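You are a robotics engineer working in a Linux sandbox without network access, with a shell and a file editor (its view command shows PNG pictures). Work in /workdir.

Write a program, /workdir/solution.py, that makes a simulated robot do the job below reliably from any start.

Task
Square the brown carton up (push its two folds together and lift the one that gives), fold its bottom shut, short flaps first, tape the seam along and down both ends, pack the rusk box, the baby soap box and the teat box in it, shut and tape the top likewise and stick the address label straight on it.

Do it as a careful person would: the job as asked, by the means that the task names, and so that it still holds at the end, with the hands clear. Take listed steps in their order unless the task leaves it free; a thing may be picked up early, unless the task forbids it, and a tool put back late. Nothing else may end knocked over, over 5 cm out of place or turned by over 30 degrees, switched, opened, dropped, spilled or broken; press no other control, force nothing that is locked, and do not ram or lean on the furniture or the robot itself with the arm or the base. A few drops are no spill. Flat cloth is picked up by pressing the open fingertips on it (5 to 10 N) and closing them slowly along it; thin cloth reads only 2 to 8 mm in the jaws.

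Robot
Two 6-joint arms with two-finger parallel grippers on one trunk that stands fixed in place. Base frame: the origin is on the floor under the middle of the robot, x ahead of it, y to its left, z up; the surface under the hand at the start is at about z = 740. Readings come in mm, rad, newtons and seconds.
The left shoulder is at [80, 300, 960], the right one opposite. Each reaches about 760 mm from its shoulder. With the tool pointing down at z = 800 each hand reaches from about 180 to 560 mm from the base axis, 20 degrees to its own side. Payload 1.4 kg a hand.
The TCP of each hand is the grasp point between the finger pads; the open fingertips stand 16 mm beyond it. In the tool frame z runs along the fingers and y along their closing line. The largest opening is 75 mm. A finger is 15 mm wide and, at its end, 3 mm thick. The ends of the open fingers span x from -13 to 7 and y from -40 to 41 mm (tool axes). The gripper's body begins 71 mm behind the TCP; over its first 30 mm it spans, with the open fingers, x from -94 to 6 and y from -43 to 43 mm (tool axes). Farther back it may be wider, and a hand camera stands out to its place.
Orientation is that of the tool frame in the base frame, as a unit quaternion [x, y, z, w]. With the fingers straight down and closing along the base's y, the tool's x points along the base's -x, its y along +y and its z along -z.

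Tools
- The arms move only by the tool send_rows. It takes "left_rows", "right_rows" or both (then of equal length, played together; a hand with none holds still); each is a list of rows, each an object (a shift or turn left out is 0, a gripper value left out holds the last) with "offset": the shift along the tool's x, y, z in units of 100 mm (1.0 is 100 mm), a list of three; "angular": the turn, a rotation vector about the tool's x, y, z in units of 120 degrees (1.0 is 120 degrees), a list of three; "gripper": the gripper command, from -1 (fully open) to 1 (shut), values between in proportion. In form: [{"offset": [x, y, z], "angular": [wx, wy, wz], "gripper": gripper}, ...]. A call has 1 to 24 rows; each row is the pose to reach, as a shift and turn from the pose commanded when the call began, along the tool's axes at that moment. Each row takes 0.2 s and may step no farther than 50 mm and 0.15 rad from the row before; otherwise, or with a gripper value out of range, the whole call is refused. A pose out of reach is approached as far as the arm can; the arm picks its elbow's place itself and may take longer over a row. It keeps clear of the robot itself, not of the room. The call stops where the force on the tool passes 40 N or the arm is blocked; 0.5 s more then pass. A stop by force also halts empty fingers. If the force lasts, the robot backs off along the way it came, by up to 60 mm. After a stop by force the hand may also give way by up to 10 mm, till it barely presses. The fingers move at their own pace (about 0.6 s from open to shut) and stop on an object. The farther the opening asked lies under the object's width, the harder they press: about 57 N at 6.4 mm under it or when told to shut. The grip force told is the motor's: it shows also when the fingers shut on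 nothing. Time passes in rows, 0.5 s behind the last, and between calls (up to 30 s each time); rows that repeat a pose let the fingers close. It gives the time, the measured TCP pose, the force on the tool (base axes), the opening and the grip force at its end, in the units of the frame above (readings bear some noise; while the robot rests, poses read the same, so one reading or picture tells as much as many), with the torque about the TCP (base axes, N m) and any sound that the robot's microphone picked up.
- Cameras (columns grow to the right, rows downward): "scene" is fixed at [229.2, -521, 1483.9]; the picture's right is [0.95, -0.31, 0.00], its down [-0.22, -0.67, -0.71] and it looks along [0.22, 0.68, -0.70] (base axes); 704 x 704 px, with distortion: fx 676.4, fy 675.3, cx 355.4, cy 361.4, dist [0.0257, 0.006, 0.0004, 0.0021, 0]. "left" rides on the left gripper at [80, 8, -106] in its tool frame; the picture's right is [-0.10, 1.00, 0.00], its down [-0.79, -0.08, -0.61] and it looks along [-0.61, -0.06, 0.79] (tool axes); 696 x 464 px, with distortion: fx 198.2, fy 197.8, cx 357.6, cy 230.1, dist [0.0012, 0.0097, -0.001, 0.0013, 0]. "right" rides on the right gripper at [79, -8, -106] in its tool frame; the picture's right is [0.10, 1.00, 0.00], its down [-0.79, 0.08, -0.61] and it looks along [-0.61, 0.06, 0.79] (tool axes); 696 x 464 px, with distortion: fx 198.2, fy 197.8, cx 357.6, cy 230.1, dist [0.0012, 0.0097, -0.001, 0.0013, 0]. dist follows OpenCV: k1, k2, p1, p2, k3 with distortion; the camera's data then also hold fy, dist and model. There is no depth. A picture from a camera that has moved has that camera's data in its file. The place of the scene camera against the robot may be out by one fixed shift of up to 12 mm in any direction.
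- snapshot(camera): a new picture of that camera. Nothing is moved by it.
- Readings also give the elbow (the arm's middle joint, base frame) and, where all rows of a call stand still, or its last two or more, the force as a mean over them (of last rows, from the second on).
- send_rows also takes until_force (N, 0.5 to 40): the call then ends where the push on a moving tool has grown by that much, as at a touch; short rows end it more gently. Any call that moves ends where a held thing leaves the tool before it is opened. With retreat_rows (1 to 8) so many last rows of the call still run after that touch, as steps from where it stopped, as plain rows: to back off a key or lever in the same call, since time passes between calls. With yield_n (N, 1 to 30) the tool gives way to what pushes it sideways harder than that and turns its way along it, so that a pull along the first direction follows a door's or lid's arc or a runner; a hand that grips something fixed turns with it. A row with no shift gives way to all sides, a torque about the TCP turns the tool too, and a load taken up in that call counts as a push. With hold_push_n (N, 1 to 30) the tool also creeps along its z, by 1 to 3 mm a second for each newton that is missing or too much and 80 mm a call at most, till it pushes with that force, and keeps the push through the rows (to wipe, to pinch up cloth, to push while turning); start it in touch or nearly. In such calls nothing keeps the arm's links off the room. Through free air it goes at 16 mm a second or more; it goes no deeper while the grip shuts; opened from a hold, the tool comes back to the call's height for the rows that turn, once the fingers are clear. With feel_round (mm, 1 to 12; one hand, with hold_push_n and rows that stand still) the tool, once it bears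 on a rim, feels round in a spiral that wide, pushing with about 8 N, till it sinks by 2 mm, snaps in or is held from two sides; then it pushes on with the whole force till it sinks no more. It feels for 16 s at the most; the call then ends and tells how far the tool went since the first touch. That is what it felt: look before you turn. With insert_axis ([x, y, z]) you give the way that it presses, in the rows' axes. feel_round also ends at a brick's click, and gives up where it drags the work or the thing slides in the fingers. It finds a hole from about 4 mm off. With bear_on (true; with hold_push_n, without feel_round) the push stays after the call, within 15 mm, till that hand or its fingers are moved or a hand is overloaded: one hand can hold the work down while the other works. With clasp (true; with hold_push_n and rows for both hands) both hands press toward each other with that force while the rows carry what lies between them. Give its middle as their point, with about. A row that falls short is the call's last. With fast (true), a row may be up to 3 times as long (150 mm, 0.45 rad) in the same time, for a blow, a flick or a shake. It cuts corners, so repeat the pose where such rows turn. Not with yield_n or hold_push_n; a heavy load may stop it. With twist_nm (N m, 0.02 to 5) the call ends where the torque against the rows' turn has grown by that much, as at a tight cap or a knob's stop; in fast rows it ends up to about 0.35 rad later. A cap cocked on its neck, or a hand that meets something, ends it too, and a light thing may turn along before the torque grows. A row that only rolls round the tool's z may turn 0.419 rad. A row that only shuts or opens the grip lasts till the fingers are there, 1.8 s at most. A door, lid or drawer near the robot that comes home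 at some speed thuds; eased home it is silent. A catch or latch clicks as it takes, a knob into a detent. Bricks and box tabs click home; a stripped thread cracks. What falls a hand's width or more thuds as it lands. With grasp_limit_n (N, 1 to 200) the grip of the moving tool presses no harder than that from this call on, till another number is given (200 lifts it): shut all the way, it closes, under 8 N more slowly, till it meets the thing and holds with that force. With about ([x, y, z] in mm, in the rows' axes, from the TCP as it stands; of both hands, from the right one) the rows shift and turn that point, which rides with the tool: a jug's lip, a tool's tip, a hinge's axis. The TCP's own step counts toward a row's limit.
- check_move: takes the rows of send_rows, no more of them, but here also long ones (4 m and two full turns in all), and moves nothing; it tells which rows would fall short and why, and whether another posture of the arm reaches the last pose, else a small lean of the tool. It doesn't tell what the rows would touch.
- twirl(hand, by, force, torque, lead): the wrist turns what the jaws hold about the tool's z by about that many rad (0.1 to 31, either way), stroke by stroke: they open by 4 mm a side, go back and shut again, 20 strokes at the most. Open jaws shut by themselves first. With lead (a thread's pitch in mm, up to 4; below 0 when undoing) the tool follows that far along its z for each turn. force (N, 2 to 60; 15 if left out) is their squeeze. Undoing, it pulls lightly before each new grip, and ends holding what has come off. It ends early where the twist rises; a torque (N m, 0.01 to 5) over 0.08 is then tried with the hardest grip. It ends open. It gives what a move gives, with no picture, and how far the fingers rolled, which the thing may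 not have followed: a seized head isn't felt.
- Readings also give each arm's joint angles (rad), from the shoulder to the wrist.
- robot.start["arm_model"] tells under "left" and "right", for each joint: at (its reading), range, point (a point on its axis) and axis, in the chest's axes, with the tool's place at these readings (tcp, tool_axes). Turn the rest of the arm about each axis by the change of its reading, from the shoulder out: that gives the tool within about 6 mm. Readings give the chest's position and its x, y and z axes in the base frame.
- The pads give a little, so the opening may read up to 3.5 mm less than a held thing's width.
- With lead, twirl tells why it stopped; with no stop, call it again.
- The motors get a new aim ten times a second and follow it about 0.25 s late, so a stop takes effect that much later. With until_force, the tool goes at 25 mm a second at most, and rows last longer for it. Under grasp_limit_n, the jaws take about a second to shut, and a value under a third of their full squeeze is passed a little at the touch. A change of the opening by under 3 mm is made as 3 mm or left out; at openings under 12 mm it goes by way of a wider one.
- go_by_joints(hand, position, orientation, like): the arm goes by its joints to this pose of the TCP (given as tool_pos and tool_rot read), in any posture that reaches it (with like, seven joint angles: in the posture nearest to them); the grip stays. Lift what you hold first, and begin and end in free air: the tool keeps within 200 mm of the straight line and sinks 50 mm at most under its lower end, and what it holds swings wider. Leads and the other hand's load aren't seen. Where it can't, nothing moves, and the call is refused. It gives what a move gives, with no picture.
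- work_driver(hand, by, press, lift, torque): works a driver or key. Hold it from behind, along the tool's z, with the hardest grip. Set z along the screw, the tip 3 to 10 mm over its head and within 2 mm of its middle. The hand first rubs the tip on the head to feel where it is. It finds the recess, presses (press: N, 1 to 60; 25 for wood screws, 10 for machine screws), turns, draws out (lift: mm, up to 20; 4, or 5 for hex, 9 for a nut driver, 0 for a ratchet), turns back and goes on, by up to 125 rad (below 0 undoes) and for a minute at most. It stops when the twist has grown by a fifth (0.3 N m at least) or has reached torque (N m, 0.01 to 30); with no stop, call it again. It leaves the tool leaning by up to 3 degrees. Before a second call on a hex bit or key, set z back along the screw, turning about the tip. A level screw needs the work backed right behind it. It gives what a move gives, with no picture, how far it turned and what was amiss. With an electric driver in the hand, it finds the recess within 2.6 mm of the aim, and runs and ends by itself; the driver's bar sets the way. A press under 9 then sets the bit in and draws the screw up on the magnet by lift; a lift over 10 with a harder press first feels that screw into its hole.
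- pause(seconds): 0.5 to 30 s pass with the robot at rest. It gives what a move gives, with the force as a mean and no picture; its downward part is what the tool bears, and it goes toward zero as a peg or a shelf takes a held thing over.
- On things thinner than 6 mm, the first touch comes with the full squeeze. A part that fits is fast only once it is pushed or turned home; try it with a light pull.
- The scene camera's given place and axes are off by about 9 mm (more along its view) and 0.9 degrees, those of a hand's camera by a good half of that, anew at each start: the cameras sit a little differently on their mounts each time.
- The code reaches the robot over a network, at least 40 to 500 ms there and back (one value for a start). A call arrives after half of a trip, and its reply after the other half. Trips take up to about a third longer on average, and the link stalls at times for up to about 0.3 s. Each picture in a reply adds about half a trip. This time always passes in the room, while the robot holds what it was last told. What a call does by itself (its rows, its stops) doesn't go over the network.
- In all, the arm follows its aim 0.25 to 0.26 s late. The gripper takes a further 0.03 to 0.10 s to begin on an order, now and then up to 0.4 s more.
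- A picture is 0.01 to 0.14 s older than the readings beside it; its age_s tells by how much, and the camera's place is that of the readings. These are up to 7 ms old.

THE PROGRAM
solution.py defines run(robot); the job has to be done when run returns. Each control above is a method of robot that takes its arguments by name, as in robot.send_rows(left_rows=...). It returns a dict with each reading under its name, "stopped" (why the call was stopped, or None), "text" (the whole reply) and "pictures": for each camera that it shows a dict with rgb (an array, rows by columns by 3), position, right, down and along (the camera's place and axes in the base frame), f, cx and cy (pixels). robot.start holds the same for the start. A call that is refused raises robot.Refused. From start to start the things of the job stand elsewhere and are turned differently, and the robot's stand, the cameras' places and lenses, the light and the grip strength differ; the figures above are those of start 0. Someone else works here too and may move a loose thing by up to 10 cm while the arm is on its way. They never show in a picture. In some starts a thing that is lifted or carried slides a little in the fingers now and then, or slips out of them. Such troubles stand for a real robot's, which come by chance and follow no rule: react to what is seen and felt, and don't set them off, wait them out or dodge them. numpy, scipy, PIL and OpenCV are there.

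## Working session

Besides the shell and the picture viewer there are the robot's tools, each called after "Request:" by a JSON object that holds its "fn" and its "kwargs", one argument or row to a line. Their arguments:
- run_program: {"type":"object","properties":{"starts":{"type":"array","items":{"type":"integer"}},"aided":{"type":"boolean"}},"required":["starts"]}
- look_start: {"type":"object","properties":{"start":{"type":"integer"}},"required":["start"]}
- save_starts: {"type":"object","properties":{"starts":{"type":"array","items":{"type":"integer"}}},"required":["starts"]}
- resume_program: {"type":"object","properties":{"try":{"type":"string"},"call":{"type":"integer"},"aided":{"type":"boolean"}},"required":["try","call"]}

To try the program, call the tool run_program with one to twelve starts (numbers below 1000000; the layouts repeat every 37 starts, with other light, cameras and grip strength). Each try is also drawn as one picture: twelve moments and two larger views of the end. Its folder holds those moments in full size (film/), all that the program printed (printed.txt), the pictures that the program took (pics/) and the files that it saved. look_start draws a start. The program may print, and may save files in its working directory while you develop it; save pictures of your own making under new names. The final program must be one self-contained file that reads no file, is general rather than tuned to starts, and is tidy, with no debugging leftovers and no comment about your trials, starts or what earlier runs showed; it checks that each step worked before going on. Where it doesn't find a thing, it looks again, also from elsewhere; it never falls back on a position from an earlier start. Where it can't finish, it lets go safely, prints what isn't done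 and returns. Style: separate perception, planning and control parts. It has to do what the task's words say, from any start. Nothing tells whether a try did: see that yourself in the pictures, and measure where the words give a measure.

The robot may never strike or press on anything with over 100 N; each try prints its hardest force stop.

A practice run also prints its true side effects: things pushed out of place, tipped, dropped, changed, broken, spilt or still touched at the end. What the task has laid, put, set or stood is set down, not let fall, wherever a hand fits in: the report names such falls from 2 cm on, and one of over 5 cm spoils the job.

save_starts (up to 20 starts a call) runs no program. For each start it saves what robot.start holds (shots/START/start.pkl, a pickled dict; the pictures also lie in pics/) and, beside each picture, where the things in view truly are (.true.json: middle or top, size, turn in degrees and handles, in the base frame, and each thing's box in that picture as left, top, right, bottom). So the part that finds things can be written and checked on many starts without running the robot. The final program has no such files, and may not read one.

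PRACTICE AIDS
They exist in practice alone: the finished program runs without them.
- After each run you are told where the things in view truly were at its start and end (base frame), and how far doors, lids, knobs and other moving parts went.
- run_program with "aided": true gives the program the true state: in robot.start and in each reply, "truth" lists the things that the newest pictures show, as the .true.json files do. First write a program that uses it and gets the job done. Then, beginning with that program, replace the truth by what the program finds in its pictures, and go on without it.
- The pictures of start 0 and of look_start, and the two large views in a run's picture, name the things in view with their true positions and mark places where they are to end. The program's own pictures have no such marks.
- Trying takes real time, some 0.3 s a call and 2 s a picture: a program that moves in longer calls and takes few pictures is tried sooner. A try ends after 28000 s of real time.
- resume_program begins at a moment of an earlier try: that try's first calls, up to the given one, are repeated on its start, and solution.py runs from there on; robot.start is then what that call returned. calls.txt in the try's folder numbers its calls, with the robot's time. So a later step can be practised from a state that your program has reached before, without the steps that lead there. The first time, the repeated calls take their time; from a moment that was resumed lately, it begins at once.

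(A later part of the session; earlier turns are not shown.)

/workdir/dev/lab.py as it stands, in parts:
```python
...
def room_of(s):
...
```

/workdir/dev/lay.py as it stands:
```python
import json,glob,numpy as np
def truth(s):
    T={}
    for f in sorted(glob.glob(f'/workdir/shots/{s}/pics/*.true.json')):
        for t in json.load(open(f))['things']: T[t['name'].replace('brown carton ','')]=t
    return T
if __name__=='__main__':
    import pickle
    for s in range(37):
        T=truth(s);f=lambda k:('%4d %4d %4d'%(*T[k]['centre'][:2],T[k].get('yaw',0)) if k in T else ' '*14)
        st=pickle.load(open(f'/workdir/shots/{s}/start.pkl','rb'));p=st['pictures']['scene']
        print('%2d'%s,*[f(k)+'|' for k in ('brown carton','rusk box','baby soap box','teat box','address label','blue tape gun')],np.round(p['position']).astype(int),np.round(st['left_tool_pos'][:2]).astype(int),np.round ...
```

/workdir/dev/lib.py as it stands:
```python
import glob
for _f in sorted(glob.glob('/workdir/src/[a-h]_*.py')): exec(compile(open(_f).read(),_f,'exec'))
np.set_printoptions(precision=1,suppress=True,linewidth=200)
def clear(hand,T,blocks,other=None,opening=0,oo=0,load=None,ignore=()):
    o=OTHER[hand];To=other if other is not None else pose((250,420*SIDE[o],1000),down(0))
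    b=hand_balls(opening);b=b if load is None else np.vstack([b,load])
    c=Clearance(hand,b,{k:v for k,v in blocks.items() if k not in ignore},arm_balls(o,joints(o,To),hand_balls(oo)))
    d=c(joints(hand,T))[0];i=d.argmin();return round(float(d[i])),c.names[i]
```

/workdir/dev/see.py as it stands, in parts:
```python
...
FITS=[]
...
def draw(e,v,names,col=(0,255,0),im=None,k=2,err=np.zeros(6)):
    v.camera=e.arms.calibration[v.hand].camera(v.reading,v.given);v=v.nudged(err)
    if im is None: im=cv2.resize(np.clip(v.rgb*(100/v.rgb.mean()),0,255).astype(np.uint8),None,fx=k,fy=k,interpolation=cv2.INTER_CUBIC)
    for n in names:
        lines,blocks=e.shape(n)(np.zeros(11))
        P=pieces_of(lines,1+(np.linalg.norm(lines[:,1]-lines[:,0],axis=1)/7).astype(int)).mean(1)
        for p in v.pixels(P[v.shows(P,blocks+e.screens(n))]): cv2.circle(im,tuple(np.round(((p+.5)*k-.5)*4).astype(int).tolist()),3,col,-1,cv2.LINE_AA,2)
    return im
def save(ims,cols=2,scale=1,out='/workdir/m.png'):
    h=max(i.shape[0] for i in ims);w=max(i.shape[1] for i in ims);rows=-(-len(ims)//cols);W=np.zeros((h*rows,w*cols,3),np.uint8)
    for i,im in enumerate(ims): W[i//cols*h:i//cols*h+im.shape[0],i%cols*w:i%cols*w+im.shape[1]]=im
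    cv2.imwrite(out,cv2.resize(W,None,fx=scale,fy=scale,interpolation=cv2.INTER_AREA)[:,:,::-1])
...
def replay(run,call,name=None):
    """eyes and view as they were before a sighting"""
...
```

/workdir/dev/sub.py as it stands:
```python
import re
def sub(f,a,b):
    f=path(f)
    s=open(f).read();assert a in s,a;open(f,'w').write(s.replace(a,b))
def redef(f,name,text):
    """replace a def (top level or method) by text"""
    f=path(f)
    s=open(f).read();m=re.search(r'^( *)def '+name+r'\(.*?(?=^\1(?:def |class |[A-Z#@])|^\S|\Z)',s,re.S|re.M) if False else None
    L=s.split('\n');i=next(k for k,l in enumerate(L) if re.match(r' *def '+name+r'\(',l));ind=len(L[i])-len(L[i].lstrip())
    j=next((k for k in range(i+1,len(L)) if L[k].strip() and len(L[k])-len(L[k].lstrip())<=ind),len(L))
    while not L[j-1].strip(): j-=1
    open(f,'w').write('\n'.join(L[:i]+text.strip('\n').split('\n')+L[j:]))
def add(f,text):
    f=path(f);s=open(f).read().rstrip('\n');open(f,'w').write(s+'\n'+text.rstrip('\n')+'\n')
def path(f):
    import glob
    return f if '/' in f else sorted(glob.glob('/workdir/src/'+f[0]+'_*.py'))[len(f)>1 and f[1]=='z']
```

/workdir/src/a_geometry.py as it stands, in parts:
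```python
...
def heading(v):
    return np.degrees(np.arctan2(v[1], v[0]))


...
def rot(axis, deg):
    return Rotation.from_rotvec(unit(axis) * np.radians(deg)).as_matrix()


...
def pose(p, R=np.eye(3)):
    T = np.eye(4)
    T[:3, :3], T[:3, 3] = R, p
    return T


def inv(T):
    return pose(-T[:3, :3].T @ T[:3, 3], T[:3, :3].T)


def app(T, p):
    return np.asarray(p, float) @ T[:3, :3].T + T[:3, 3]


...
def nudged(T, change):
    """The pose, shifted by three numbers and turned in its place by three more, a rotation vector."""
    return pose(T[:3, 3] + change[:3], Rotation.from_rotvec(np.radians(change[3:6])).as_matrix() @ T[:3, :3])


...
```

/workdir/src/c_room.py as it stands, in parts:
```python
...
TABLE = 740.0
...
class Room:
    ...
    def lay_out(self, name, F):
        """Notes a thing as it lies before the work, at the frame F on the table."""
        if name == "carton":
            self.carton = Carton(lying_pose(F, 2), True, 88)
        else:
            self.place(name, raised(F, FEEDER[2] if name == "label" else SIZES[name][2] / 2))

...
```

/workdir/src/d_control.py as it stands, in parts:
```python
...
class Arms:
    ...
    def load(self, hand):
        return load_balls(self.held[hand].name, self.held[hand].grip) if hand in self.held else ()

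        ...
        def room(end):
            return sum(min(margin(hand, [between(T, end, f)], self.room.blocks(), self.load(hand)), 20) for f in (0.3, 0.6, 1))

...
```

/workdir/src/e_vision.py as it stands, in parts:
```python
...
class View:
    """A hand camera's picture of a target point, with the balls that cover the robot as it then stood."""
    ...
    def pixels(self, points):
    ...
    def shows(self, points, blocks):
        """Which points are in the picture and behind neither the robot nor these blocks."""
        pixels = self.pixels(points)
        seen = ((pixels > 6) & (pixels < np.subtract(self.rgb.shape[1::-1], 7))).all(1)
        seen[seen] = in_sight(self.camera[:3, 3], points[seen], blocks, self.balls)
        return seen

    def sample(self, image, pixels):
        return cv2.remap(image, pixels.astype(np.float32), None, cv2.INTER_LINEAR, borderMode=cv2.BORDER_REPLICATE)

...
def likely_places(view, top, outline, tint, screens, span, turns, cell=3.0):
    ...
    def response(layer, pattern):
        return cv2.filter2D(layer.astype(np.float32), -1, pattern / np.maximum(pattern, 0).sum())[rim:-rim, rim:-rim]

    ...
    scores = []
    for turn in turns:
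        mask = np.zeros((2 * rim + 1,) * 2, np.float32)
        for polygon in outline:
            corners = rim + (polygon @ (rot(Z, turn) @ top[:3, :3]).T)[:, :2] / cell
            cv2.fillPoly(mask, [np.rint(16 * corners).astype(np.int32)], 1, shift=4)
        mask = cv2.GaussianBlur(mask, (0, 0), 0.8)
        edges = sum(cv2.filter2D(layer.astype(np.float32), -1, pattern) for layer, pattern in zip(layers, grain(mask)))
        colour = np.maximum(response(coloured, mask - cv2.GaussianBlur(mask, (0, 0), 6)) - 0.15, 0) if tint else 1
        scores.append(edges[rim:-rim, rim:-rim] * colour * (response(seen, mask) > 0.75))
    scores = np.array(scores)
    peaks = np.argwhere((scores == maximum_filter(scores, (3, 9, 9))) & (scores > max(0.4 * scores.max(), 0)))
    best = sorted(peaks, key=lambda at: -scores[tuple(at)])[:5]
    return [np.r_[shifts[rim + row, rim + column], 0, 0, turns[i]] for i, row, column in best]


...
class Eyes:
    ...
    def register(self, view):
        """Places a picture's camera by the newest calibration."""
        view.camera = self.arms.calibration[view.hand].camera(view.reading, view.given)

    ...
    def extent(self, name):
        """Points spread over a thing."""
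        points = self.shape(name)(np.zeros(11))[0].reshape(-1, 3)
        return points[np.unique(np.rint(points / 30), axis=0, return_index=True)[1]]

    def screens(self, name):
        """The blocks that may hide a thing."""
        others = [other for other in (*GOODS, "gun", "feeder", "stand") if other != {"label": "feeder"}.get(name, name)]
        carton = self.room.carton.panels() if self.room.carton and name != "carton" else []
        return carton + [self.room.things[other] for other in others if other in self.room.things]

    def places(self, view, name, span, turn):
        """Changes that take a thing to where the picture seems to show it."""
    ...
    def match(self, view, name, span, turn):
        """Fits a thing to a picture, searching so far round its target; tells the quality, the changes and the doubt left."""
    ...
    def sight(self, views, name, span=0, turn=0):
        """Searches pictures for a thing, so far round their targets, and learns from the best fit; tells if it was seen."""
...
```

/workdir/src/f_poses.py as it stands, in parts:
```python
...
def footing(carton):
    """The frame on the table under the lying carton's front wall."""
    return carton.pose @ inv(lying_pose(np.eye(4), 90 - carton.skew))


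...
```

Request:
{"fn": "run_program", "kwargs": {
  "starts": [1,18,33,15],
  "aided": true
}}

```text
start 1: the program ran to its end; ended at 344 s after 134 calls; force stops 0; side effects: none; picture: runs/090_start1/film.png
truly, at the start (base frame, mm): brown carton middle [312.0, -163.0, 742.0], turned -135.0 degrees; rusk box middle [385.0, 76.0, 760.0], turned -127.0 degrees; brown carton inside top [280.0, -132.0, 818.0], turned -135.0 degrees; baby soap box middle [467.0, -15.0, 756.0], turned -135.0 degrees; teat box middle [554.0, 120.0, 760.0], turned -138.0 degrees; address label middle [573.0, -92.0, 815.0], turned -135.0 degrees; brown carton front top flap middle [375.0, -226.0, 742.0], turned to 0.0 degrees (shut 90.0, open 0.0); brown carton left top flap middle [397.0, -199.0, 748.0], turned to 0.0 degrees (shut 90.0, open 0.0); brown carton left wall middle [337.0, -139.0, 748.0], turned to 2.0 degrees (shut 90.0, open 0.0); brown carton back top flap middle [269.0, -332.0, 751.0], turned to 0.0 degrees (shut 90.0, open 0.0); brown carton back wall middle [206.0, -269.0, 751.0], turned to 178.0 degrees (shut 90.0, open 0.0); brown carton left bottom flap middle [277.0, -79.0, 748.0], turned to 0.0 degrees (shut 90.0, open 0.0); brown carton front bottom flap middle [249.0, -101.0, 742.0], turned to 0.0 degrees (shut 90.0, open 0.0); brown carton back bottom flap middle [143.0, -207.0, 751.0], turned to 0.0 degrees (shut 90.0, open 0.0); carton leaflet middle [518.0, -472.0, 873.0], turned -134.0 degrees; label feeder middle [591.0, -110.0, 777.0], turned -135.0 degrees
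truly, at the end (base frame, mm): brown carton middle [312.0, -163.0, 742.0], turned -135.0 degrees; rusk box middle [571.0, 263.0, 760.0], turned -137.0 degrees; brown carton inside top [280.0, -132.0, 818.0], turned -135.0 degrees; baby soap box middle [451.0, 185.0, 756.0], turned -140.0 degrees; teat box middle [554.0, 120.0, 760.0], turned -138.0 degrees; address label middle [573.0, -92.0, 815.0], turned -135.0 degrees; carton leaflet middle [518.0, -472.0, 873.0], turned -134.0 degrees; brown carton back top flap middle [269.0, -332.0, 751.0], turned to 0.0 degrees (shut 90.0, open 0.0); brown carton front top flap middle [375.0, -226.0, 742.0], turned to 0.0 degrees (shut 90.0, open 0.0); brown carton left top flap middle [397.0, -199.0, 748.0], turned to 0.0 degrees (shut 90.0, open 0.0); brown carton back wall middle [206.0, -269.0, 751.0], turned to 178.0 degrees (shut 90.0, open 0.0); brown carton left wall middle [337.0, -139.0, 748.0], turned to 2.0 degrees (shut 90.0, open 0.0); cooktop dial middle [480.0, 593.0, 887.0], turned to 210.0 degrees (shut 210.0, open 0.0); brown carton back bottom flap middle [143.0, -207.0, 751.0], turned to 0.0 degrees (shut 90.0, open 0.0); brown carton front bottom flap middle [249.0, -101.0, 742.0], turned to 0.0 degrees (shut 90.0, open 0.0); brown carton left bottom flap middle [277.0, -79.0, 748.0], turned to 0.0 degrees (shut 90.0, open 0.0)
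truly, parts that move: brown carton front top flap turns from 90 (shut) to 0 (open) degrees: 0 at the start, 0 to 0 on the way, 0 at the end; brown carton left top flap turns from 90 (shut) to 0 (open) degrees: 0 at the start, 0 to 0 on the way, 0 at the end; brown carton left wall turns from 90 (shut) to 0 (open) degrees: 2 at the start, 2 to 2 on the way, 2 at the end; brown carton back top flap turns from 90 (shut) to 0 (open) degrees: 0 at the start, 0 to 0 on the way, 0 at the end; brown carton back wall turns from 90 (shut) to 0 (open) degrees: 178 at the start, 178 to 178 on the way, 178 at the end; brown carton left bottom flap turns from 90 (shut) to 0 (open) degrees: 0 at the start, 0 to 0 on the way, 0 at the end; brown carton front bottom flap turns from 90 (shut) to 0 (open) degrees: 0 at the start, 0 to 0 on the way, 0 at the end; brown carton back bottom flap turns from 90 (shut) to 0 (open) degrees: 0 at the start, 0 to 0 on the way, 0 at the end
Trying to make room: the carton is not to be seen
Trying to make room: the carton is not to be seen
Trying to make room: the carton is not to be seen
Trying to make room: the carton is not to be seen

start 18: the program ran to its end; ended at 424 s after 171 calls; force stops 0; side effects: none; picture: runs/090_start18/film.png
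truly, at the start (base frame, mm): brown carton middle [312.0, -163.0, 742.0], turned -135.0 degrees; rusk box middle [396.0, 64.0, 760.0], turned -121.0 degrees; brown carton inside top [280.0, -132.0, 818.0], turned -135.0 degrees; baby soap box middle [467.0, -15.0, 756.0], turned -135.0 degrees; teat box middle [553.0, 100.0, 760.0], turned 162.0 degrees; address label middle [573.0, -92.0, 815.0], turned -135.0 degrees; brown carton left wall middle [337.0, -139.0, 748.0], turned to 2.0 degrees (shut 90.0, open 0.0); brown carton left bottom flap middle [277.0, -79.0, 748.0], turned to 0.0 degrees (shut 90.0, open 0.0); brown carton front bottom flap middle [249.0, -101.0, 742.0], turned to 0.0 degrees (shut 90.0, open 0.0); brown carton left top flap middle [397.0, -199.0, 748.0], turned to 0.0 degrees (shut 90.0, open 0.0); brown carton front top flap middle [375.0, -226.0, 742.0], turned to 0.0 degrees (shut 90.0, open 0.0); brown carton back wall middle [206.0, -269.0, 751.0], turned to 178.0 degrees (shut 90.0, open 0.0); brown carton back bottom flap middle [143.0, -207.0, 751.0], turned to 0.0 degrees (shut 90.0, open 0.0); brown carton back top flap middle [269.0, -332.0, 751.0], turned to 0.0 degrees (shut 90.0, open 0.0); label feeder middle [591.0, -110.0, 777.0], turned -135.0 degrees; carton leaflet middle [492.0, -481.0, 873.0], turned -134.0 degrees
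truly, at the end (base frame, mm): brown carton middle [301.0, -147.0, 866.0], turned -58.0 degrees; rusk box middle [573.0, 250.0, 760.0], turned -130.0 degrees; brown carton inside top [365.0, -106.0, 911.0], turned -58.0 degrees; baby soap box middle [451.0, 171.0, 756.0], turned -145.0 degrees; teat box middle [553.0, 100.0, 760.0], turned 162.0 degrees; address label middle [573.0, -92.0, 815.0], turned -135.0 degrees; brown carton right bottom flap middle [431.0, -212.0, 951.0], turned to -0.0 degrees (shut 90.0, open 0.0); carton leaflet middle [492.0, -481.0, 873.0], turned -134.0 degrees; brown carton right wall middle [431.0, -212.0, 866.0], turned to 80.3 degrees (shut 90.0, open 0.0); brown carton right top flap middle [431.0, -212.0, 782.0], turned to -0.1 degrees (shut 90.0, open 0.0); brown carton front bottom flap middle [301.0, -147.0, 955.0], turned to 0.0 degrees (shut 90.0, open 0.0); brown carton front top flap middle [301.0, -147.0, 778.0], turned to 0.9 degrees (shut 90.0, open 0.0); brown carton back bottom flap middle [442.0, -87.0, 955.0], turned to 0.4 degrees (shut 90.0, open 0.0); brown carton back wall middle [442.0, -87.0, 866.0], turned to 99.7 degrees (shut 90.0, open 0.0); brown carton back top flap middle [442.0, -87.0, 778.0], turned to 0.5 degrees (shut 90.0, open 0.0); brown carton left bottom flap middle [312.0, -23.0, 951.0], turned to 0.0 degrees (shut 90.0, open 0.0)
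truly, parts that move: brown carton left wall turns from 90 (shut) to 0 (open) degrees: 2 at the start, 2 to 135 on the way, 80.3 at the end; brown carton left bottom flap turns from 90 (shut) to 0 (open) degrees: 0 at the start, 0 to 0 on the way, 0 at the end; brown carton front bottom flap turns from 90 (shut) to 0 (open) degrees: 0 at the start, 0 to 0 on the way, 0 at the end; brown carton left top flap turns from 90 (shut) to 0 (open) degrees: 0 at the start, 0 to 0 on the way, 0 at the end; brown carton front top flap turns from 90 (shut) to 0 (open) degrees: 0 at the start, 0 to 0.9 on the way, 0.9 at the end; brown carton back wall turns from 90 (shut) to 0 (open) degrees: 178 at the start, 45 to 178 on the way, 99.7 at the end; brown carton back bottom flap turns from 90 (shut) to 0 (open) degrees: 0 at the start, -1.3 to 0.4 on the way, 0.4 at the end; brown carton back top flap turns from 90 (shut) to 0 (open) degrees: 0 at the start, 0 to 0.5 on the way, 0.5 at the end
Trying to fetch the tape gun: right hand out of reach, approached as far as the arm can: row 2 (row 2: the arm would meet the robot's body; short by 10.0 mm and 0.0 rad
Trying to fetch the tape gun: right hand out of reach, approached as far as the arm can: row 1 (row 1: the arm would meet the robot's body; short by 4.0 mm and 0.0 rad
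Trying to fetch the tape gun: right hand out of reach, approached as far as the arm can: row 1 (row 1: the arm would meet the robot's body; short by 7.0 mm and 0.0 rad
Trying to fetch the tape gun: right hand out of reach, approached as far as the arm can: row 1 (row 1: the arm would meet the robot's body; short by 6.0 mm and 0.0 rad

start 33: the program ran to its end; ended at 579 s after 264 calls; force stops 0; side effects: none; picture: runs/090_start33/film.png
truly, at the start (base frame, mm): brown carton middle [382.0, -234.0, 742.0], turned -135.0 degrees; rusk box middle [457.0, -5.0, 760.0], turned -136.0 degrees; brown carton inside top [351.0, -203.0, 818.0], turned -135.0 degrees; baby soap box middle [542.0, -82.0, 756.0], turned -143.0 degrees; teat box middle [628.0, 58.0, 760.0], turned -152.0 degrees; address label middle [643.0, -163.0, 815.0], turned -135.0 degrees; brown carton left bottom flap middle [347.0, -149.0, 748.0], turned to 0.0 degrees (shut 90.0, open 0.0); brown carton front bottom flap middle [320.0, -171.0, 742.0], turned to 0.0 degrees (shut 90.0, open 0.0); brown carton left wall middle [407.0, -209.0, 748.0], turned to 2.0 degrees (shut 90.0, open 0.0); brown carton back bottom flap middle [214.0, -277.0, 751.0], turned to 0.0 degrees (shut 90.0, open 0.0); brown carton back wall middle [276.0, -340.0, 751.0], turned to 178.0 degrees (shut 90.0, open 0.0); brown carton left top flap middle [467.0, -269.0, 748.0], turned to 0.0 degrees (shut 90.0, open 0.0); brown carton front top flap middle [445.0, -297.0, 742.0], turned to 0.0 degrees (shut 90.0, open 0.0); cooktop dial middle [550.0, 522.0, 887.0], turned to 210.0 degrees (shut 210.0, open 0.0); brown carton right bottom flap middle [192.0, -305.0, 744.0], turned to -0.0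 degrees (shut 90.0, open 0.0); brown carton back top flap middle [339.0, -403.0, 751.0], turned to 0.0 degrees (shut 90.0, open 0.0)
truly, at the end (base frame, mm): brown carton middle [451.0, -150.0, 742.0], turned -89.0 degrees; rusk box middle [571.0, 160.0, 760.0], turned -123.0 degrees; brown carton inside top [407.0, -151.0, 818.0], turned -89.0 degrees; baby soap box middle [423.0, -34.0, 767.0], turned 0.0 degrees; teat box middle [629.0, 54.0, 760.0], turned -157.0 degrees; address label middle [643.0, -163.0, 815.0], turned -135.0 degrees; brown carton back bottom flap middle [364.0, -274.0, 832.0], turned to 0.2 degrees (shut 90.0, open 0.0); brown carton right bottom flap middle [369.0, -324.0, 785.0], turned to 0.0 degrees (shut 90.0, open 0.0); brown carton back wall middle [453.0, -272.0, 832.0], turned to 144.6 degrees (shut 90.0, open 0.0); brown carton right wall middle [454.0, -323.0, 786.0], turned to 35.4 degrees (shut 90.0, open 0.0); brown carton back top flap middle [542.0, -271.0, 832.0], turned to 0.4 degrees (shut 90.0, open 0.0); brown carton right top flap middle [539.0, -321.0, 785.0], turned to -0.0 degrees (shut 90.0, open 0.0); carton leaflet middle [598.0, -518.0, 873.0], turned -139.0 degrees; brown carton front bottom flap middle [363.0, -152.0, 742.0], turned to 0.1 degrees (shut 90.0, open 0.0); brown carton left bottom flap middle [366.0, -102.0, 788.0], turned to 0.4 degrees (shut 90.0, open 0.0); brown carton left wall middle [451.0, -100.0, 789.0], turned to 35.4 degrees (shut 90.0, open 0.0)
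truly, parts that move: brown carton left bottom flap turns from 90 (shut) to 0 (open) degrees: 0 at the start, 0 to 0.4 on the way, 0.4 at the end; brown carton front bottom flap turns from 90 (shut) to 0 (open) degrees: 0 at the start, 0 to 0.2 on the way, 0.1 at the end; brown carton left wall turns from 90 (shut) to 0 (open) degrees: 2 at the start, 2 to 94.9 on the way, 35.4 at the end; brown carton back bottom flap turns from 90 (shut) to 0 (open) degrees: 0 at the start, -0.1 to 0.2 on the way, 0.2 at the end; brown carton back wall turns from 90 (shut) to 0 (open) degrees: 178 at the start, 85.1 to 178 on the way, 144.6 at the end; brown carton left top flap turns from 90 (shut) to 0 (open) degrees: 0 at the start, 0 to 0.1 on the way, 0 at the end; brown carton front top flap turns from 90 (shut) to 0 (open) degrees: 0 at the start, 0 to 0.5 on the way, 0.4 at the end; cooktop dial turns from 210 (shut) to 0 (open) degrees: 210 at the start, 210 to 210 on the way, 210 at the end
Trying to square the carton up: the carton does not open
Trying to square the carton up: the fold slipped from the fingers
Trying to square the carton up: the fold slipped from the fingers
Trying to square the carton up: the fold slipped from the fingers

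start 15: the program ran to its end; ended at 482 s after 229 calls; force stops 0; side effects: none; picture: runs/090_start15/film.png
truly, at the start (base frame, mm): brown carton middle [312.0, -163.0, 742.0], turned -135.0 degrees; rusk box middle [395.0, 68.0, 760.0], turned -137.0 degrees; brown carton inside top [280.0, -132.0, 818.0], turned -135.0 degrees; baby soap box middle [467.0, -15.0, 756.0], turned -135.0 degrees; teat box middle [565.0, 126.0, 760.0], turned 120.0 degrees; address label middle [573.0, -92.0, 815.0], turned -135.0 degrees; brown carton left top flap middle [397.0, -199.0, 748.0], turned to 0.0 degrees (shut 90.0, open 0.0); brown carton front top flap middle [375.0, -226.0, 742.0], turned to 0.0 degrees (shut 90.0, open 0.0); brown carton left wall middle [337.0, -139.0, 748.0], turned to 2.0 degrees (shut 90.0, open 0.0); brown carton back top flap middle [269.0, -332.0, 751.0], turned to 0.0 degrees (shut 90.0, open 0.0); brown carton back wall middle [206.0, -269.0, 751.0], turned to 178.0 degrees (shut 90.0, open 0.0); brown carton left bottom flap middle [277.0, -79.0, 748.0], turned to 0.0 degrees (shut 90.0, open 0.0); brown carton front bottom flap middle [249.0, -101.0, 742.0], turned to 0.0 degrees (shut 90.0, open 0.0); brown carton back bottom flap middle [143.0, -207.0, 751.0], turned to 0.0 degrees (shut 90.0, open 0.0); carton leaflet middle [532.0, -455.0, 873.0], turned -136.0 degrees; label feeder middle [591.0, -110.0, 777.0], turned -135.0 degrees
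truly, at the end (base frame, mm): brown carton middle [333.0, -23.0, 866.0], turned -46.0 degrees; rusk box middle [573.0, 276.0, 760.0], turned -148.0 degrees; baby soap box middle [450.0, 181.0, 756.0], turned -125.0 degrees; teat box middle [565.0, 126.0, 760.0], turned 120.0 degrees; address label middle [573.0, -92.0, 815.0], turned -135.0 degrees; carton leaflet middle [532.0, -455.0, 873.0], turned -136.0 degrees; blue tape gun middle [265.0, -433.0, 769.0], turned -130.0 degrees; brown carton left bottom flap middle [330.0, 88.0, 942.0], turned to 41.1 degrees (shut 90.0, open 0.0); brown carton left wall middle [314.0, 108.0, 866.0], turned to 86.0 degrees (shut 90.0, open 0.0); brown carton back bottom flap middle [450.0, 77.0, 955.0], turned to -0.3 degrees (shut 90.0, open 0.0); brown carton left top flap middle [314.0, 108.0, 782.0], turned to 0.0 degrees (shut 90.0, open 0.0); brown carton back wall middle [450.0, 77.0, 866.0], turned to 94.0 degrees (shut 90.0, open 0.0); brown carton right bottom flap middle [469.0, -53.0, 951.0], turned to 0.3 degrees (shut 90.0, open 0.0); brown carton back top flap middle [449.0, 76.0, 778.0], turned to 1.2 degrees (shut 90.0, open 0.0); brown carton right wall middle [469.0, -53.0, 866.0], turned to 86.0 degrees (shut 90.0, open 0.0); brown carton front bottom flap middle [333.0, -23.0, 955.0], turned to -0.1 degrees (shut 90.0, open 0.0)
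truly, parts that move: brown carton left top flap turns from 90 (shut) to 0 (open) degrees: 0 at the start, 0 to 0 on the way, 0 at the end; brown carton front top flap turns from 90 (shut) to 0 (open) degrees: 0 at the start, -0.6 to 0.8 on the way, -0.5 at the end; brown carton left wall turns from 90 (shut) to 0 (open) degrees: 2 at the start, 2 to 135 on the way, 86 at the end; brown carton back top flap turns from 90 (shut) to 0 (open) degrees: 0 at the start, 0 to 2.3 on the way, 1.2 at the end; brown carton back wall turns from 90 (shut) to 0 (open) degrees: 178 at the start, 45 to 178 on the way, 94 at the end; brown carton left bottom flap turns from 90 (shut) to 0 (open) degrees: 0 at the start, -8.9 to 78.9 on the way, 41.1 at the end; brown carton front bottom flap turns from 90 (shut) to 0 (open) degrees: 0 at the start, -0.1 to 0 on the way, -0.1 at the end; brown carton back bottom flap turns from 90 (shut) to 0 (open) degrees: 0 at the start, -1.6 to 0.3 on the way, -0.3 at the end
Trying to fold the bottom: the near short flap does not give
Trying to fold the bottom: the jaws did not get the flap
Trying to fold the bottom: the jaws did not get the flap
Trying to fold the bottom: the jaws did not get the flap
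```

```bash
cd /workdir && echo "#1"; grep -E 'cart|^place' runs/090_start1/log.txt | head -14 | cut -c1-110; echo "#18"; grep -E '^place|gun|open|slid' runs/090_start18/log.txt | head -14| cut -c1-130; python3 - <<'E'
import sys,pickle;sys.path.insert(0,'/workdir/dev')
from lab import *
import __main__
st=pickle.load(open('/workdir/runs/090_start18/st/140.pkl','rb'));G=st['things']['gun'][0];print(G[:3,3],heading(G[:3,0]))
E
echo "#33"; grep -A62 '== find' runs/090_start33/log.txt | grep -v -E '^(lowered|table)' | cut -c1-130; echo "#15"; grep -E '^place' runs/090_start15/log.txt | head -6; grep -A24 '== fetch' runs/090_start15/log.txt | cut -c1-150
```

```text
#1
@14 survey r cart [31,19,14,15,6] [77,410,-4]~134 
place open [355,-45] 180 [37,20,20,31]
place pack [360,-42] 185 [90,22]
place turn [420,-150] 123 [163,10,8,19,32,61,14]
place stan [375,-135] 123 [31,16]
place clos [390,-102] 123 [108,9,7,12,17,48]
place gun_ [265,-440] 50 [277,24,22]
place marg [570,260] 223 [80,37,37,40]
place marg [450,185] 220 [46,35,62,40]
@75 make_room l cart [10,8,17,8,10,12] NO [88,0,0,0,0]
@77 make_room l cart [11,12,12,13,12,8] NO [88,0,0,0,0]
@79 make_room l cart [15,16,16,10,10,9] NO [88,0,0,0,0]
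@81 make_room l cart [9,10,10,10,10,12] NO [88,0,0,0,0]
@83 make_room l cart [15,15,16,9,30,6] [207,546,-4]~143 [88,0,0,0,0]
#18
@14 survey r gun [0,0,0,0,44] [-1,0,0]0 
place open [355,-45] 180 [36,20,20,31]
place pack [360,-42] 185 [89,22]
place turn [420,-150] 123 [162,9,8,19,32,61,14]
place stan [375,-135] 123 [30,16]
place clos [390,-102] 123 [107,8,7,12,17,48]
place gun_ [265,-440] 50 [276,23,22]
place marg [570,245] 230 [87,53,40,40]
place marg [450,170] 215 [53,32,61,40]
open [154,-40,-39,15]
[233] slid Le[-2,-17,8]F[1,4,-6] Re[-10,-4,4]F[2,4,-11] lw=2 [355,-46,742] y-87 t0
open [35,21,10,27]
@136 take_gun r gun [52,52] [-5,0,0]0 
TROUBLE @138 right hand out of reach, approached as far as the arm can: row 2 (row 2: the arm would meet the robot's body; short b
[   2.  -495.6  769. ] -28.97276649702679
#33
== find the things: call 73 t 205
pick rusk box 180 0 0 11
@75 pick l rusk [54,55] [-2,3,0]-1 
@78 glance pick l rusk [53,53] [1,-1] [-2,3,0]-1
width 54.5 54.5
place marg [570,155] 233 [47,35,34,40]
@90 set_down l rusk [49,48] [-8,-1,0]-1 
pick baby soap box 180 0 20 4
@92 pick l baby [48,47] [0,2,0]0 
@95 glance pick l baby [41] [-9,-4] [0,2,0]0
@97 pick l baby [49,49] [-1,0,0]0 
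width 55 61.9
place marg [645,155] 237 [100,5,23,6]
@110 set_down l baby [6,6,9,11,17,17] NO 
@112 set_down l baby [26,13,10,6] [61,52,-80]5 
@114 make_room l cart [28,28,12,17,10,11] [-2,1,0]~1 [88,0,0,0,0]
open [157,-40,-22,-101]
[295] slid Le[22,-33,34]F[1,0,-17] Re[-15,-15,10]F[3,11,-18] lw=2 [431,-92,742] y-96 t0
@123 make_room l cart [36,35,23,20,3] [-1,4,0]~1 [88,0,0,0,0]
open [28,28,55,45]
== make room: call 123 t 303
@126 square_up r cart [36,36,16,34,16,19] [0,5,0]~1 [88,0,0,0,0]
[318] 0 L[-1,0,2]F[0,-1] Re[-2,-14,77]F[0,-1] w2 t0 [0,22,-1] -96.0
[331] 2 L[-3,4,10]F[-11,-16] Re[-6,44,22]F[0,1] w2 t0 [0,22,4] -96.0
[337] 2 L[-3,4,12]F[-11,-16] Re[-5,43,22]F[1,-1] w2 t0 [0,22,6] -96.0
[344] 2 L[-3,4,8]F[-11,-16] Re[-7,45,21]F[-1,2] w2 t0 [0,22,2] -96.0
[352] 2 L[-3,4,14]F[-11,-16] Re[-7,46,22]F[0,1] w2 t0 [0,22,8] -96.0
[358] 2 L[-3,4,10]F[-11,-16] Re[-9,47,23]F[0,1] w2 t0 [0,22,4] -96.0
[363] 2 L[-3,4,6]F[-11,-16] Re[-7,45,23]F[1,-1] w2 t0 [0,22,0] -96.0
TROUBLE @156 the carton does not open square_up:1678 open_folds:1617
@164 square_up r cart [36,36,18,15,17,23] [0,4,0]~1 [88,0,0,0,0]
[390] 0 L[-1,0,3]F[-1,-3] Re[-2,-17,82]F[1,-2] w2 t0 [0,3,3] -96.0
[402] 2 L[1,-1,-2]F[-4,-5] Re[-3,12,5]F[13,0] w2 t0 [-1,4,4] -96.0
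[404] 20 L[1,-4,-2]F[-4,-5] Re[-2,3,0]F[13,3] w2 t6 [0,0,16] -96.0
[406] 36 L[1,-4,-2]F[-4,-5] Re[-1,-11,-5]F[15,0] w2 t11 [1,2,25] -96.0
[416] 2 L[1,0,0]F[-4,-6] Re[-2,13,6]F[13,-1] w2 t0 [0,5,6] -96.0
[418] 20 L[1,-5,0]F[-4,-6] Re[-3,2,0]F[13,3] w2 t6 [1,1,17] -96.0
[420] 36 L[1,-5,0]F[-4,-5] Re[0,-11,-5]F[16,0] w2 t11 [1,3,27] -95.0
[429] 2 L[1,1,-4]F[-4,-6] Re[-6,45,22]F[0,1] w2 t0 [1,4,2] -96.0
[436] 2 L[1,1,2]F[-4,-6] Re[-4,14,7]F[14,-1] w2 t0 [1,6,8] -96.0
[438] 20 L[1,-5,2]F[-5,-6] Re[-2,2,0]F[15,2] w2 t6 [2,1,19] -95.0
[440] 36 L[1,-5,2]F[-5,-6] Re[-2,-4,-3]F[14,1] w25 t2 [2,0,12] -95.0
[449] 2 L[1,1,-2]F[-5,-6] Re[-6,14,6]F[13,0] w4 t0 [3,6,4] -96.0
[452] 20 L[1,-5,-2]F[-5,-6] Re[-6,8,4]F[15,0] w20 t0 [3,0,4] -96.0
[454] 36 L[1,-5,-2]F[-5,-6] Re[-6,7,3]F[11,0] w36 t0 [3,0,4] -96.0
[456] 70 L[1,-2,-2]F[-6,-7] Re[-2,-15,-7]F[12,-6] w62 t0 [7,-3,4] -95.0
[458] 86  Re[-7,-45,-12]F[19,-21] w66 t0 [7,-5,4] -95.0
TROUBLE @203 the fold slipped from the fingers square_up:1681
@211 square_up r cart [19,18,15,10,20,18] [1,-3,-26]~47 [88,0,0,0,0]
[483] 0 L[-1,0,2]F[-1,-2] Re[-1,-16,85]F[0,-1] w12 t0 [2,-12,6] -94.0
[496] 2 L[-1,2,-3]F[-7,-9] Re[-6,24,13]F[10,-3] w15 t0 [2,6,4] -95.0
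[498] 20 L[-2,-14,-3]F[-7,-9] Re[-5,14,6]F[11,0] w31 t0 [2,-10,4] -95.0
[500] 36 L[-2,-14,-3]F[-7,-9] Re[-4,21,7]F[3,2] w48 t0 [3,-12,5] -95.0
[510] 2 L[-1,3,-1]F[-7,-9] Re[-5,21,11]F[11,-2] w10 t0 [5,7,6] -94.0
[512] 20 L[-2,-11,-1]F[-7,-9] Re[-5,11,4]F[11,1] w27 t0 [5,-7,6] -94.0
#15
place open [355,-45] 180 [38,20,17,31]
place pack [360,-42] 185 [91,22]
place turn [420,-15] 138 [76,2,13,7,11,41,21]
place stan [390,15] 138 [18,30]
place clos [390,-102] 123 [109,9,7,12,17,48]
place gun_ [265,-440] 50 [278,21,22]
== fetch the tape gun: call 145 t 330
@148 fold_end r cart [34,28,34,7,4,7] [-2,1,0]~1 [11,0,-2,-1,-1]
@150 carry r cart [34,13,26,4,14,20] [-2,0,0]~3 [10,0,0,0,-3]
@153 glance carry r cart [39] [0,0] [-2,0,0]~3
[354] pinched w2.4 w2.4 lw=79 d[1,1,0] 0.8deg t90
[356] carried Le[-5,4,0]F[2,-1,-3] Re[-4,3,0]F[2,-1,-1] lb=-9 lw=89 rb=8 d[-7,0,0] 0.0deg t90
[360] near short 16 miss 5 Le[-14,11,-6]F[3,-2,1] lb=12 lw=89 rb=8 d[-7,-1,0] 1.0deg t90
[362] near short 32 miss 3 Le[-18,15,-8]F[5,-3,-2] Re[2,0,2]F[0,0,-1] lb=27 lw=89 rb=9 d[-7,0,0] 0.0deg t90
[363] near short 48 miss 2 Le[-13,12,-8]F[4,-3,-1] lb=45 lw=90 rb=8 d[-7,1,0] 0.0deg t90
[364] near short 64 miss 3 Le[-11,9,-4]F[5,-3,-5] lb=59 lw=90 rb=8 d[-7,1,0] 0.0deg t90
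[366] near short 80 miss 1 Le[-7,5,-2]F[4,-2,-4] Re[-3,2,0]F[1,-1,-1] lb=79 lw=90 rb=8 d[-7,1,0] 0.0deg t90
[372] near short 100 miss 19 Le[27,-32,16]F[-5,6,-3] Re[-7,8,-1]F[3,-2,-1] lb=73 lw=93 rb=8 d[-12,6,0] -2.0deg t90
TROUBLE @171 the near short flap does not give fold_end:1972 fold_short_flaps:1754 push_flap:1744
@178 fold_end r cart [8,5,5,3,8,6] NO [0,80,0,0,-3]
@181 fold_end r cart [17,30,9,5,4,8] [-4,2,0]~26 [4,81,-1,0,-5]
@183 fold_end r cart [27,4,27,6,8,3] [-2,0,0]~24 [4,78,-2,0,-4]
@185 carry r cart [33,16,4,14,18,22] [-1,-1,0]~24 [4,78,0,0,-3]
@188 glance carry r cart [32] [0,0] [-1,-1,0]~24
TROUBLE @192 the jaws did not get the flap fold_end:1971 carry:1719 pinch:1732 shut_on:1548
@199 fold_end r cart [34,27,14,14,10,35] [-2,0,0]~24 [4,78,-1,2,-3]
@201 carry r cart [30,9,2,12,3,6] [-2,1,0]~26 [4,81,0,0,-4]
@204 glance carry r cart [31] [1,-1] [-2,1,0]~26
TROUBLE @208 the jaws did not get the flap fold_end:1971 carry:1719 pinch:1732 shut_on:1548
@215 fold_end r cart [28,27,20,27,21,20] [0,1,0]~25 [5,80,-1,1,-3]
@217 carry r cart [29,9,29,4,11,12] [-2,1,0]~26 [4,81,0,0,-3]
```

```bash
cd /workdir && cat dev/see.py; ls runs/090_start1/v | grep -E 'cart230' | tr '\n' ' '
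```

```text
from lib import *
import os
if os.path.exists("/workdir/m.png"): os.remove("/workdir/m.png")
import lib,pickle,json,glob,time
from lay import truth
class Still:
    def __init__(s,start): s.start=start;s.next=None
    def snapshot(s,camera): return s.next or s.start
FITS=[]
lib.sight_note=lambda eyes,view,name,fits: FITS.__setitem__(slice(None),fits)
def eyes_at(s):
    r=Still(pickle.load(open(f'/workdir/shots/{s%37}/start.pkl','rb')));return Eyes(Arms(r,Room()))
def pkl_view(e,f,cam=None):
    p=pickle.load(open(f,'rb'));cam=cam or min(HANDS,key=lambda h:np.linalg.norm(p['read'][h][:3,3]-p['position']));r={'pictures':{cam:p}}
    if 'jpg' in p: p['rgb']=cv2.imdecode(p['jpg'],1)
    for h in HANDS: T=p['read'][h];r.update({h+'_tool_pos':T[:3,3],h+'_tool_rot':Rotation.from_matrix(T[:3,:3]).as_quat(),h+'_width':p['opening'][h]})
    e.arms.robot.next=r;v=e.view(cam,np.array([450,0,740.]));v.truth=p['truth'];v.p=p;return v
def draw(e,v,names,col=(0,255,0),im=None,k=2,err=np.zeros(6)):
    v.camera=e.arms.calibration[v.hand].camera(v.reading,v.given);v=v.nudged(err)
    if im is None: im=cv2.resize(np.clip(v.rgb*(100/v.rgb.mean()),0,255).astype(np.uint8),None,fx=k,fy=k,interpolation=cv2.INTER_CUBIC)
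    for n in names:
        lines,blocks=e.shape(n)(np.zeros(11))
        P=pieces_of(lines,1+(np.linalg.norm(lines[:,1]-lines[:,0],axis=1)/7).astype(int)).mean(1)
        for p in v.pixels(P[v.shows(P,blocks+e.screens(n))]): cv2.circle(im,tuple(np.round(((p+.5)*k-.5)*4).astype(int).tolist()),3,col,-1,cv2.LINE_AA,2)
    return im
def save(ims,cols=2,scale=1,out='/workdir/m.png'):
    h=max(i.shape[0] for i in ims);w=max(i.shape[1] for i in ims);rows=-(-len(ims)//cols);W=np.zeros((h*rows,w*cols,3),np.uint8)
    for i,im in enumerate(ims): W[i//cols*h:i//cols*h+im.shape[0],i%cols*w:i%cols*w+im.shape[1]]=im
    cv2.imwrite(out,cv2.resize(W,None,fx=scale,fy=scale,interpolation=cv2.INTER_AREA)[:,:,::-1])
def tpose(t): return pose(t['centre'],rot(Z,t['yaw']))
TN={'label':'address label','gun':'blue tape gun','carton':'brown carton'}
def miss(e,n,T):
    t=T.get(TN.get(n,n))
    if not t: return None
    if n=='carton': C=e.room.carton.squared_about('near long')@pose(-Y*76.75)
    else: C=e.room.things[n][0]
    return np.r_[(C[:3,3]-t['centre'])[:2],wrap(heading(C[:3,0])-t['yaw']+90*(n=='label'),180)]
def replay(run,call,name=None):
    """eyes and view as they were before a sighting"""
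    d=glob.glob(f'/workdir/runs/{run}')[0];st=pickle.load(open(sorted(glob.glob(f'{d}/v/{call}_{(name or "")[:4]}*.pkl'))[-1],'rb'))
    e=eyes_at(0);e.room.things=st['things']
    if st['carton']: e.room.carton=Carton(None,0);e.room.carton.__dict__.update(st['carton'])
    for h in HANDS: e.arms.calibration[h]=Calibration(h,st['errors'][h])
    e.doubt=st['doubt'];rgb=cv2.imread(f'{d}/v/{call}.png')[:,:,::-1].copy()
    v=View(dict(rgb=rgb,position=X,along=Z,right=X,f=1,cx=0,cy=0),None,None,None,None);vars(v).update(st['view']);v.truth=st['truth'];v.args=st['args'];v.st=st
    return e,v
12_cart230.pkl 14_cart230.pkl 4_cart230.pkl 6_cart230.pkl 9_cart230.pkl 
```

```bash
cd /workdir && cat > /tmp/q6.py <<'E'
import sys; sys.path.insert(0,'/workdir/dev')
from see import *
ims=[]
for c in (4,6,9,12):
    e,v=replay('090_start1',c,'cart230')
    ok=e.sight([v],'carton',230,60);F=footing(e.room.carton);print(c,ok,[round(100*f[2]) for f in FITS],F[:2,3],heading(F[:3,0]))
    ims.append(draw(e,v,['carton'],k=1))
save(ims,2,.8)
E
python3 /tmp/q6.py
```

```text
4 True [0, 28, 27, 31, 30, 22] [427.  392.9] -45.6256321951731
6 False [0, 11, 13, 12, 19, 9] [-500.    0.] 0.0
9 False [0, 7, 12, 14, 9, 14] [-500.    0.] 0.0
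12 False [1, 11, 3, 10, 15, 12] [-500.    0.] 0.0
```

View /workdir/m.png

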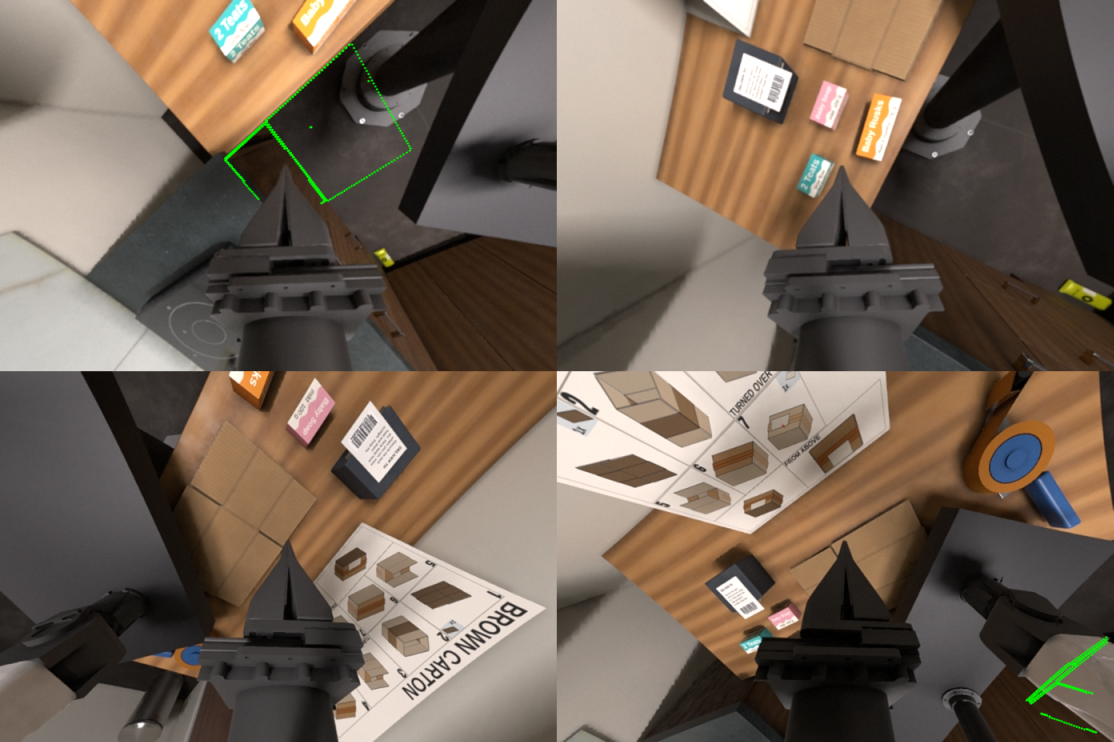

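```bash
cd /workdir && cat > /tmp/q6.py <<'E'
import sys; sys.path.insert(0,'/workdir/dev')
from see import *
ims=[]
for run,cs in (('090_start1',(6,9)),('090_start18',None),('090_start15',None),('090_start33',None),('088_start1',None),('088_start3',None)):
  for c in cs or sorted(int(f.split('/')[-1].split('_')[0]) for f in glob.glob(f'/workdir/runs/{run}/v/*_cart230.pkl'))[1:3]:
    e,v=replay(run,c,'cart230');e.register(v);t=(382,-234) if '33' in run else (430,-79) if 'start3' in run else (312,-163)
    P=e.places(v,'carton',230,60);C=e.room.carton
    cand=[footing(C.nudged(np.pad(p,(0,5)))) for p in P]
    e.room.lay_out('carton',pose((*t,TABLE),rot(Z,-45*(t[0]<400))));q=e.match(v,'carton',0,0)
    print(run,c,[(*np.round(F[:2,3]-t).astype(int).tolist(),round(heading(F[:3,0]))) for F in cand],round(q[0],2),v.shows(e.extent('carton'),e.screens('carton')).mean().round(2))
    if run=='090_start1': ims.append(draw(e,v,['carton'],k=2)[:700,200:1100])
save(ims,2,.6)
E
python3 /tmp/q6.py
```

```text
090_start1 6 [(411, 274, -45), (387, 298, -45), (161, 219, -35), (25, 290, 50), (424, 185, -50)] 0.31 0.21
090_start1 9 [(-7, 52, 0), (27, 90, 45), (9, 108, 45), (104, -14, -50), (-39, 156, 45)] 0.31 0.63
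090_start18 6 [(172, 206, -40), (411, 280, -45), (22, 293, 50), (424, 188, -50), (47, 283, 45)] 0.35 0.21
090_start18 9 [(-7, 25, 0), (-5, -3, -45), (30, 87, 45), (9, 108, 45), (-6, 123, 45)] 0.29 0.63
090_start15 6 [(59, 271, 45), (-33, 409, -45), (415, 272, -50), (44, 286, 45), (161, 231, -35)] 0.32 0.21
090_start15 9 [(-10, 28, 0), (24, 93, 45), (6, 111, 45), (-5, 0, -45), (45, 72, 45)] 0.28 0.63
090_start33 6 [(169, 236, -35), (-55, 384, -45), (358, 341, -55), (21, 301, 50), (350, 315, -45)] 0.36 0.26
090_start33 9 [(42, 47, -45), (11, 113, 45), (150, 161, -45), (32, 92, 45), (88, 114, -40)] 0.36 0.63
088_start1 6 [(411, 274, -45), (391, 302, -50), (25, 290, 50), (161, 219, -35), (424, 185, -50)] 0.31 0.21
088_start1 9 [(-7, 52, 0), (27, 90, 45), (9, 108, 45), (110, -8, -50), (-39, 156, 45)] 0.31 0.63
088_start3 6 [(76, -10, -5), (-6, 2, 0), (82, 83, -5), (34, -7, -5), (-9, 80, 0)] 0.4 0.7
088_start3 9 [(4, -8, 0), (1, 52, 0), (82, -8, 0), (92, 61, -5), (95, 76, -5)] 0.34 0.85
```

View /workdir/m.png

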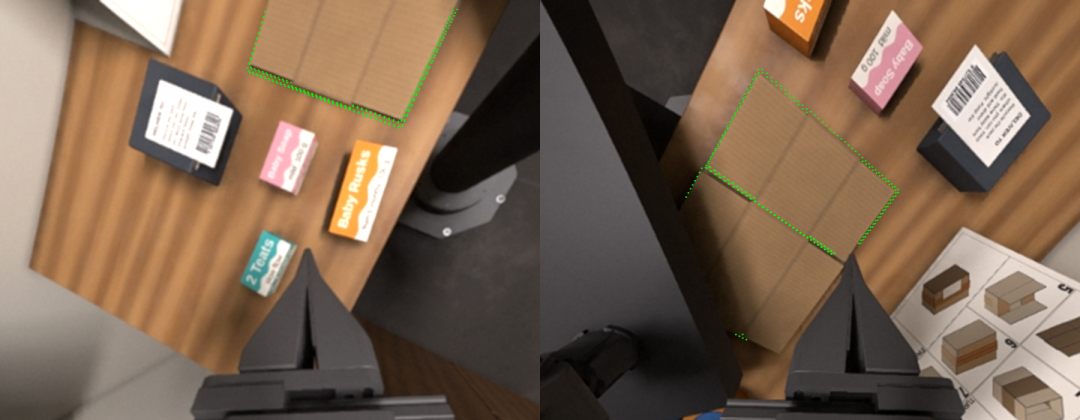

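```bash
cd /workdir && cat > /tmp/q7.py <<'E'
import sys; sys.path.insert(0,'/workdir/dev')
from see import *
from lab import room_of
out=[];ims=[]
for s in range(37):
    try: r=room_of(s)
    except Exception: continue
    p=pickle.load(open(f'/workdir/shots/{s}/start.pkl','rb'))['pictures']['scene'];v=View(p,None,None,None,None);F=footing(r.carton)
    g=np.stack(np.meshgrid(np.arange(-200,200,4.),np.arange(-330,180,4.),5.),-1)[:,:,0];G=app(F,g)
    im=v.sample(v.rgb,v.pixels(G));ims.append(im)
save(ims,11,1)
E
python3 /tmp/q7.py
```

```text
(no output)
```

View /workdir/m.png

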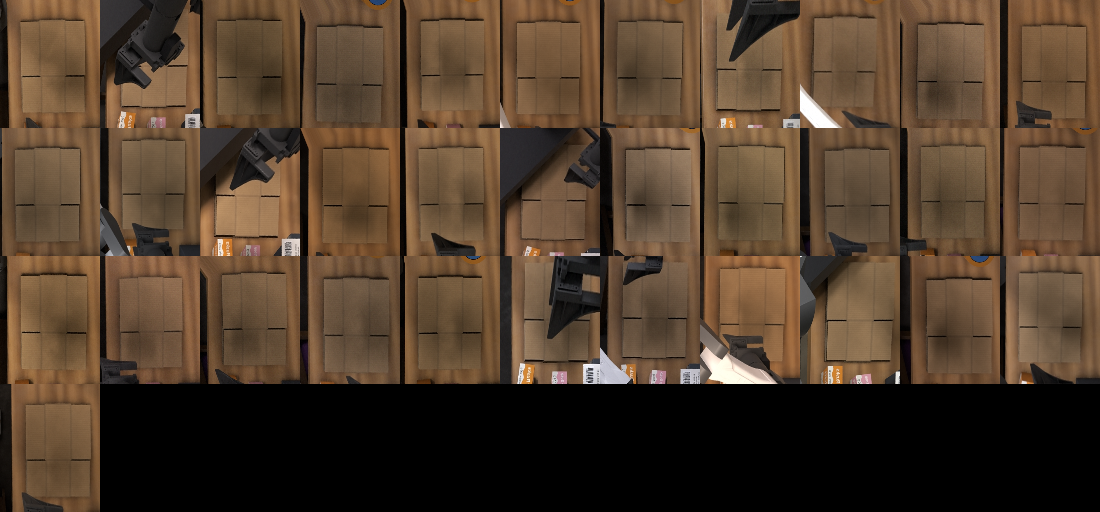

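```bash
cd /workdir && python3 - <<'E'
import sys,re; sys.path.insert(0,'/workdir/dev')
from sub import *
sub('e','''        colour = np.maximum(response(coloured, mask - cv2.GaussianBlur(mask, (0, 0), 6)) - 0.15, 0) if tint else 1
        scores.append(edges[rim:-rim, rim:-rim] * colour * (response(seen, mask) > 0.75))''',
'''        if tint:
            colour = np.maximum(response(coloured, mask - cv2.GaussianBlur(mask, (0, 0), 6)) - 0.15, 0) * (response(seen, mask) > 0.75)
        else:
            colour = response(coloured, mask) > 0.5
        scores.append(edges[rim:-rim, rim:-rim] * colour)''')
E
cat > /tmp/q6.py <<'E'
import sys; sys.path.insert(0,'/workdir/dev')
from see import *
from lab import room_of
for run in sorted(glob.glob('/workdir/runs/08[5-9]*')+glob.glob('/workdir/runs/09*')):
  run=run.split('/')[-1];o=[]
  for c in sorted(int(f.split('/')[-1].split('_')[0]) for f in glob.glob(f'/workdir/runs/{run}/v/*_cart230.pkl'))[:4]:
    e,v=replay(run,c,'cart230');L=e.room.things['label'][0];e.room.lay_out('carton',pose(TABLE*Z-500*X,rot(Z,heading(L[:3,0]))))
    q,ch,_=e.match(v,'carton',230,25);F=footing(e.room.carton.nudged(ch[e.slots['carton']]))
    o.append(f"{100*q:.0f}#{np.argmax([f[2] for f in FITS])}{np.round(app(inv(L),F[:3,3])[:2]+(134,235)).astype(int).tolist()}")
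  if o: print(run,*o)
E
python3 /tmp/q6.py
```

```text
Traceback (most recent call last):
  File "/tmp/q6.py", line 7, in <module>
    e,v=replay(run,c,'cart230');L=e.room.things['label'][0];e.room.lay_out('carton',pose(TABLE*Z-500*X,rot(Z,heading(L[:3,0]))))
                                  ~~~~~~~~~~~~~^^^^^^^^^
KeyError: 'label'
```

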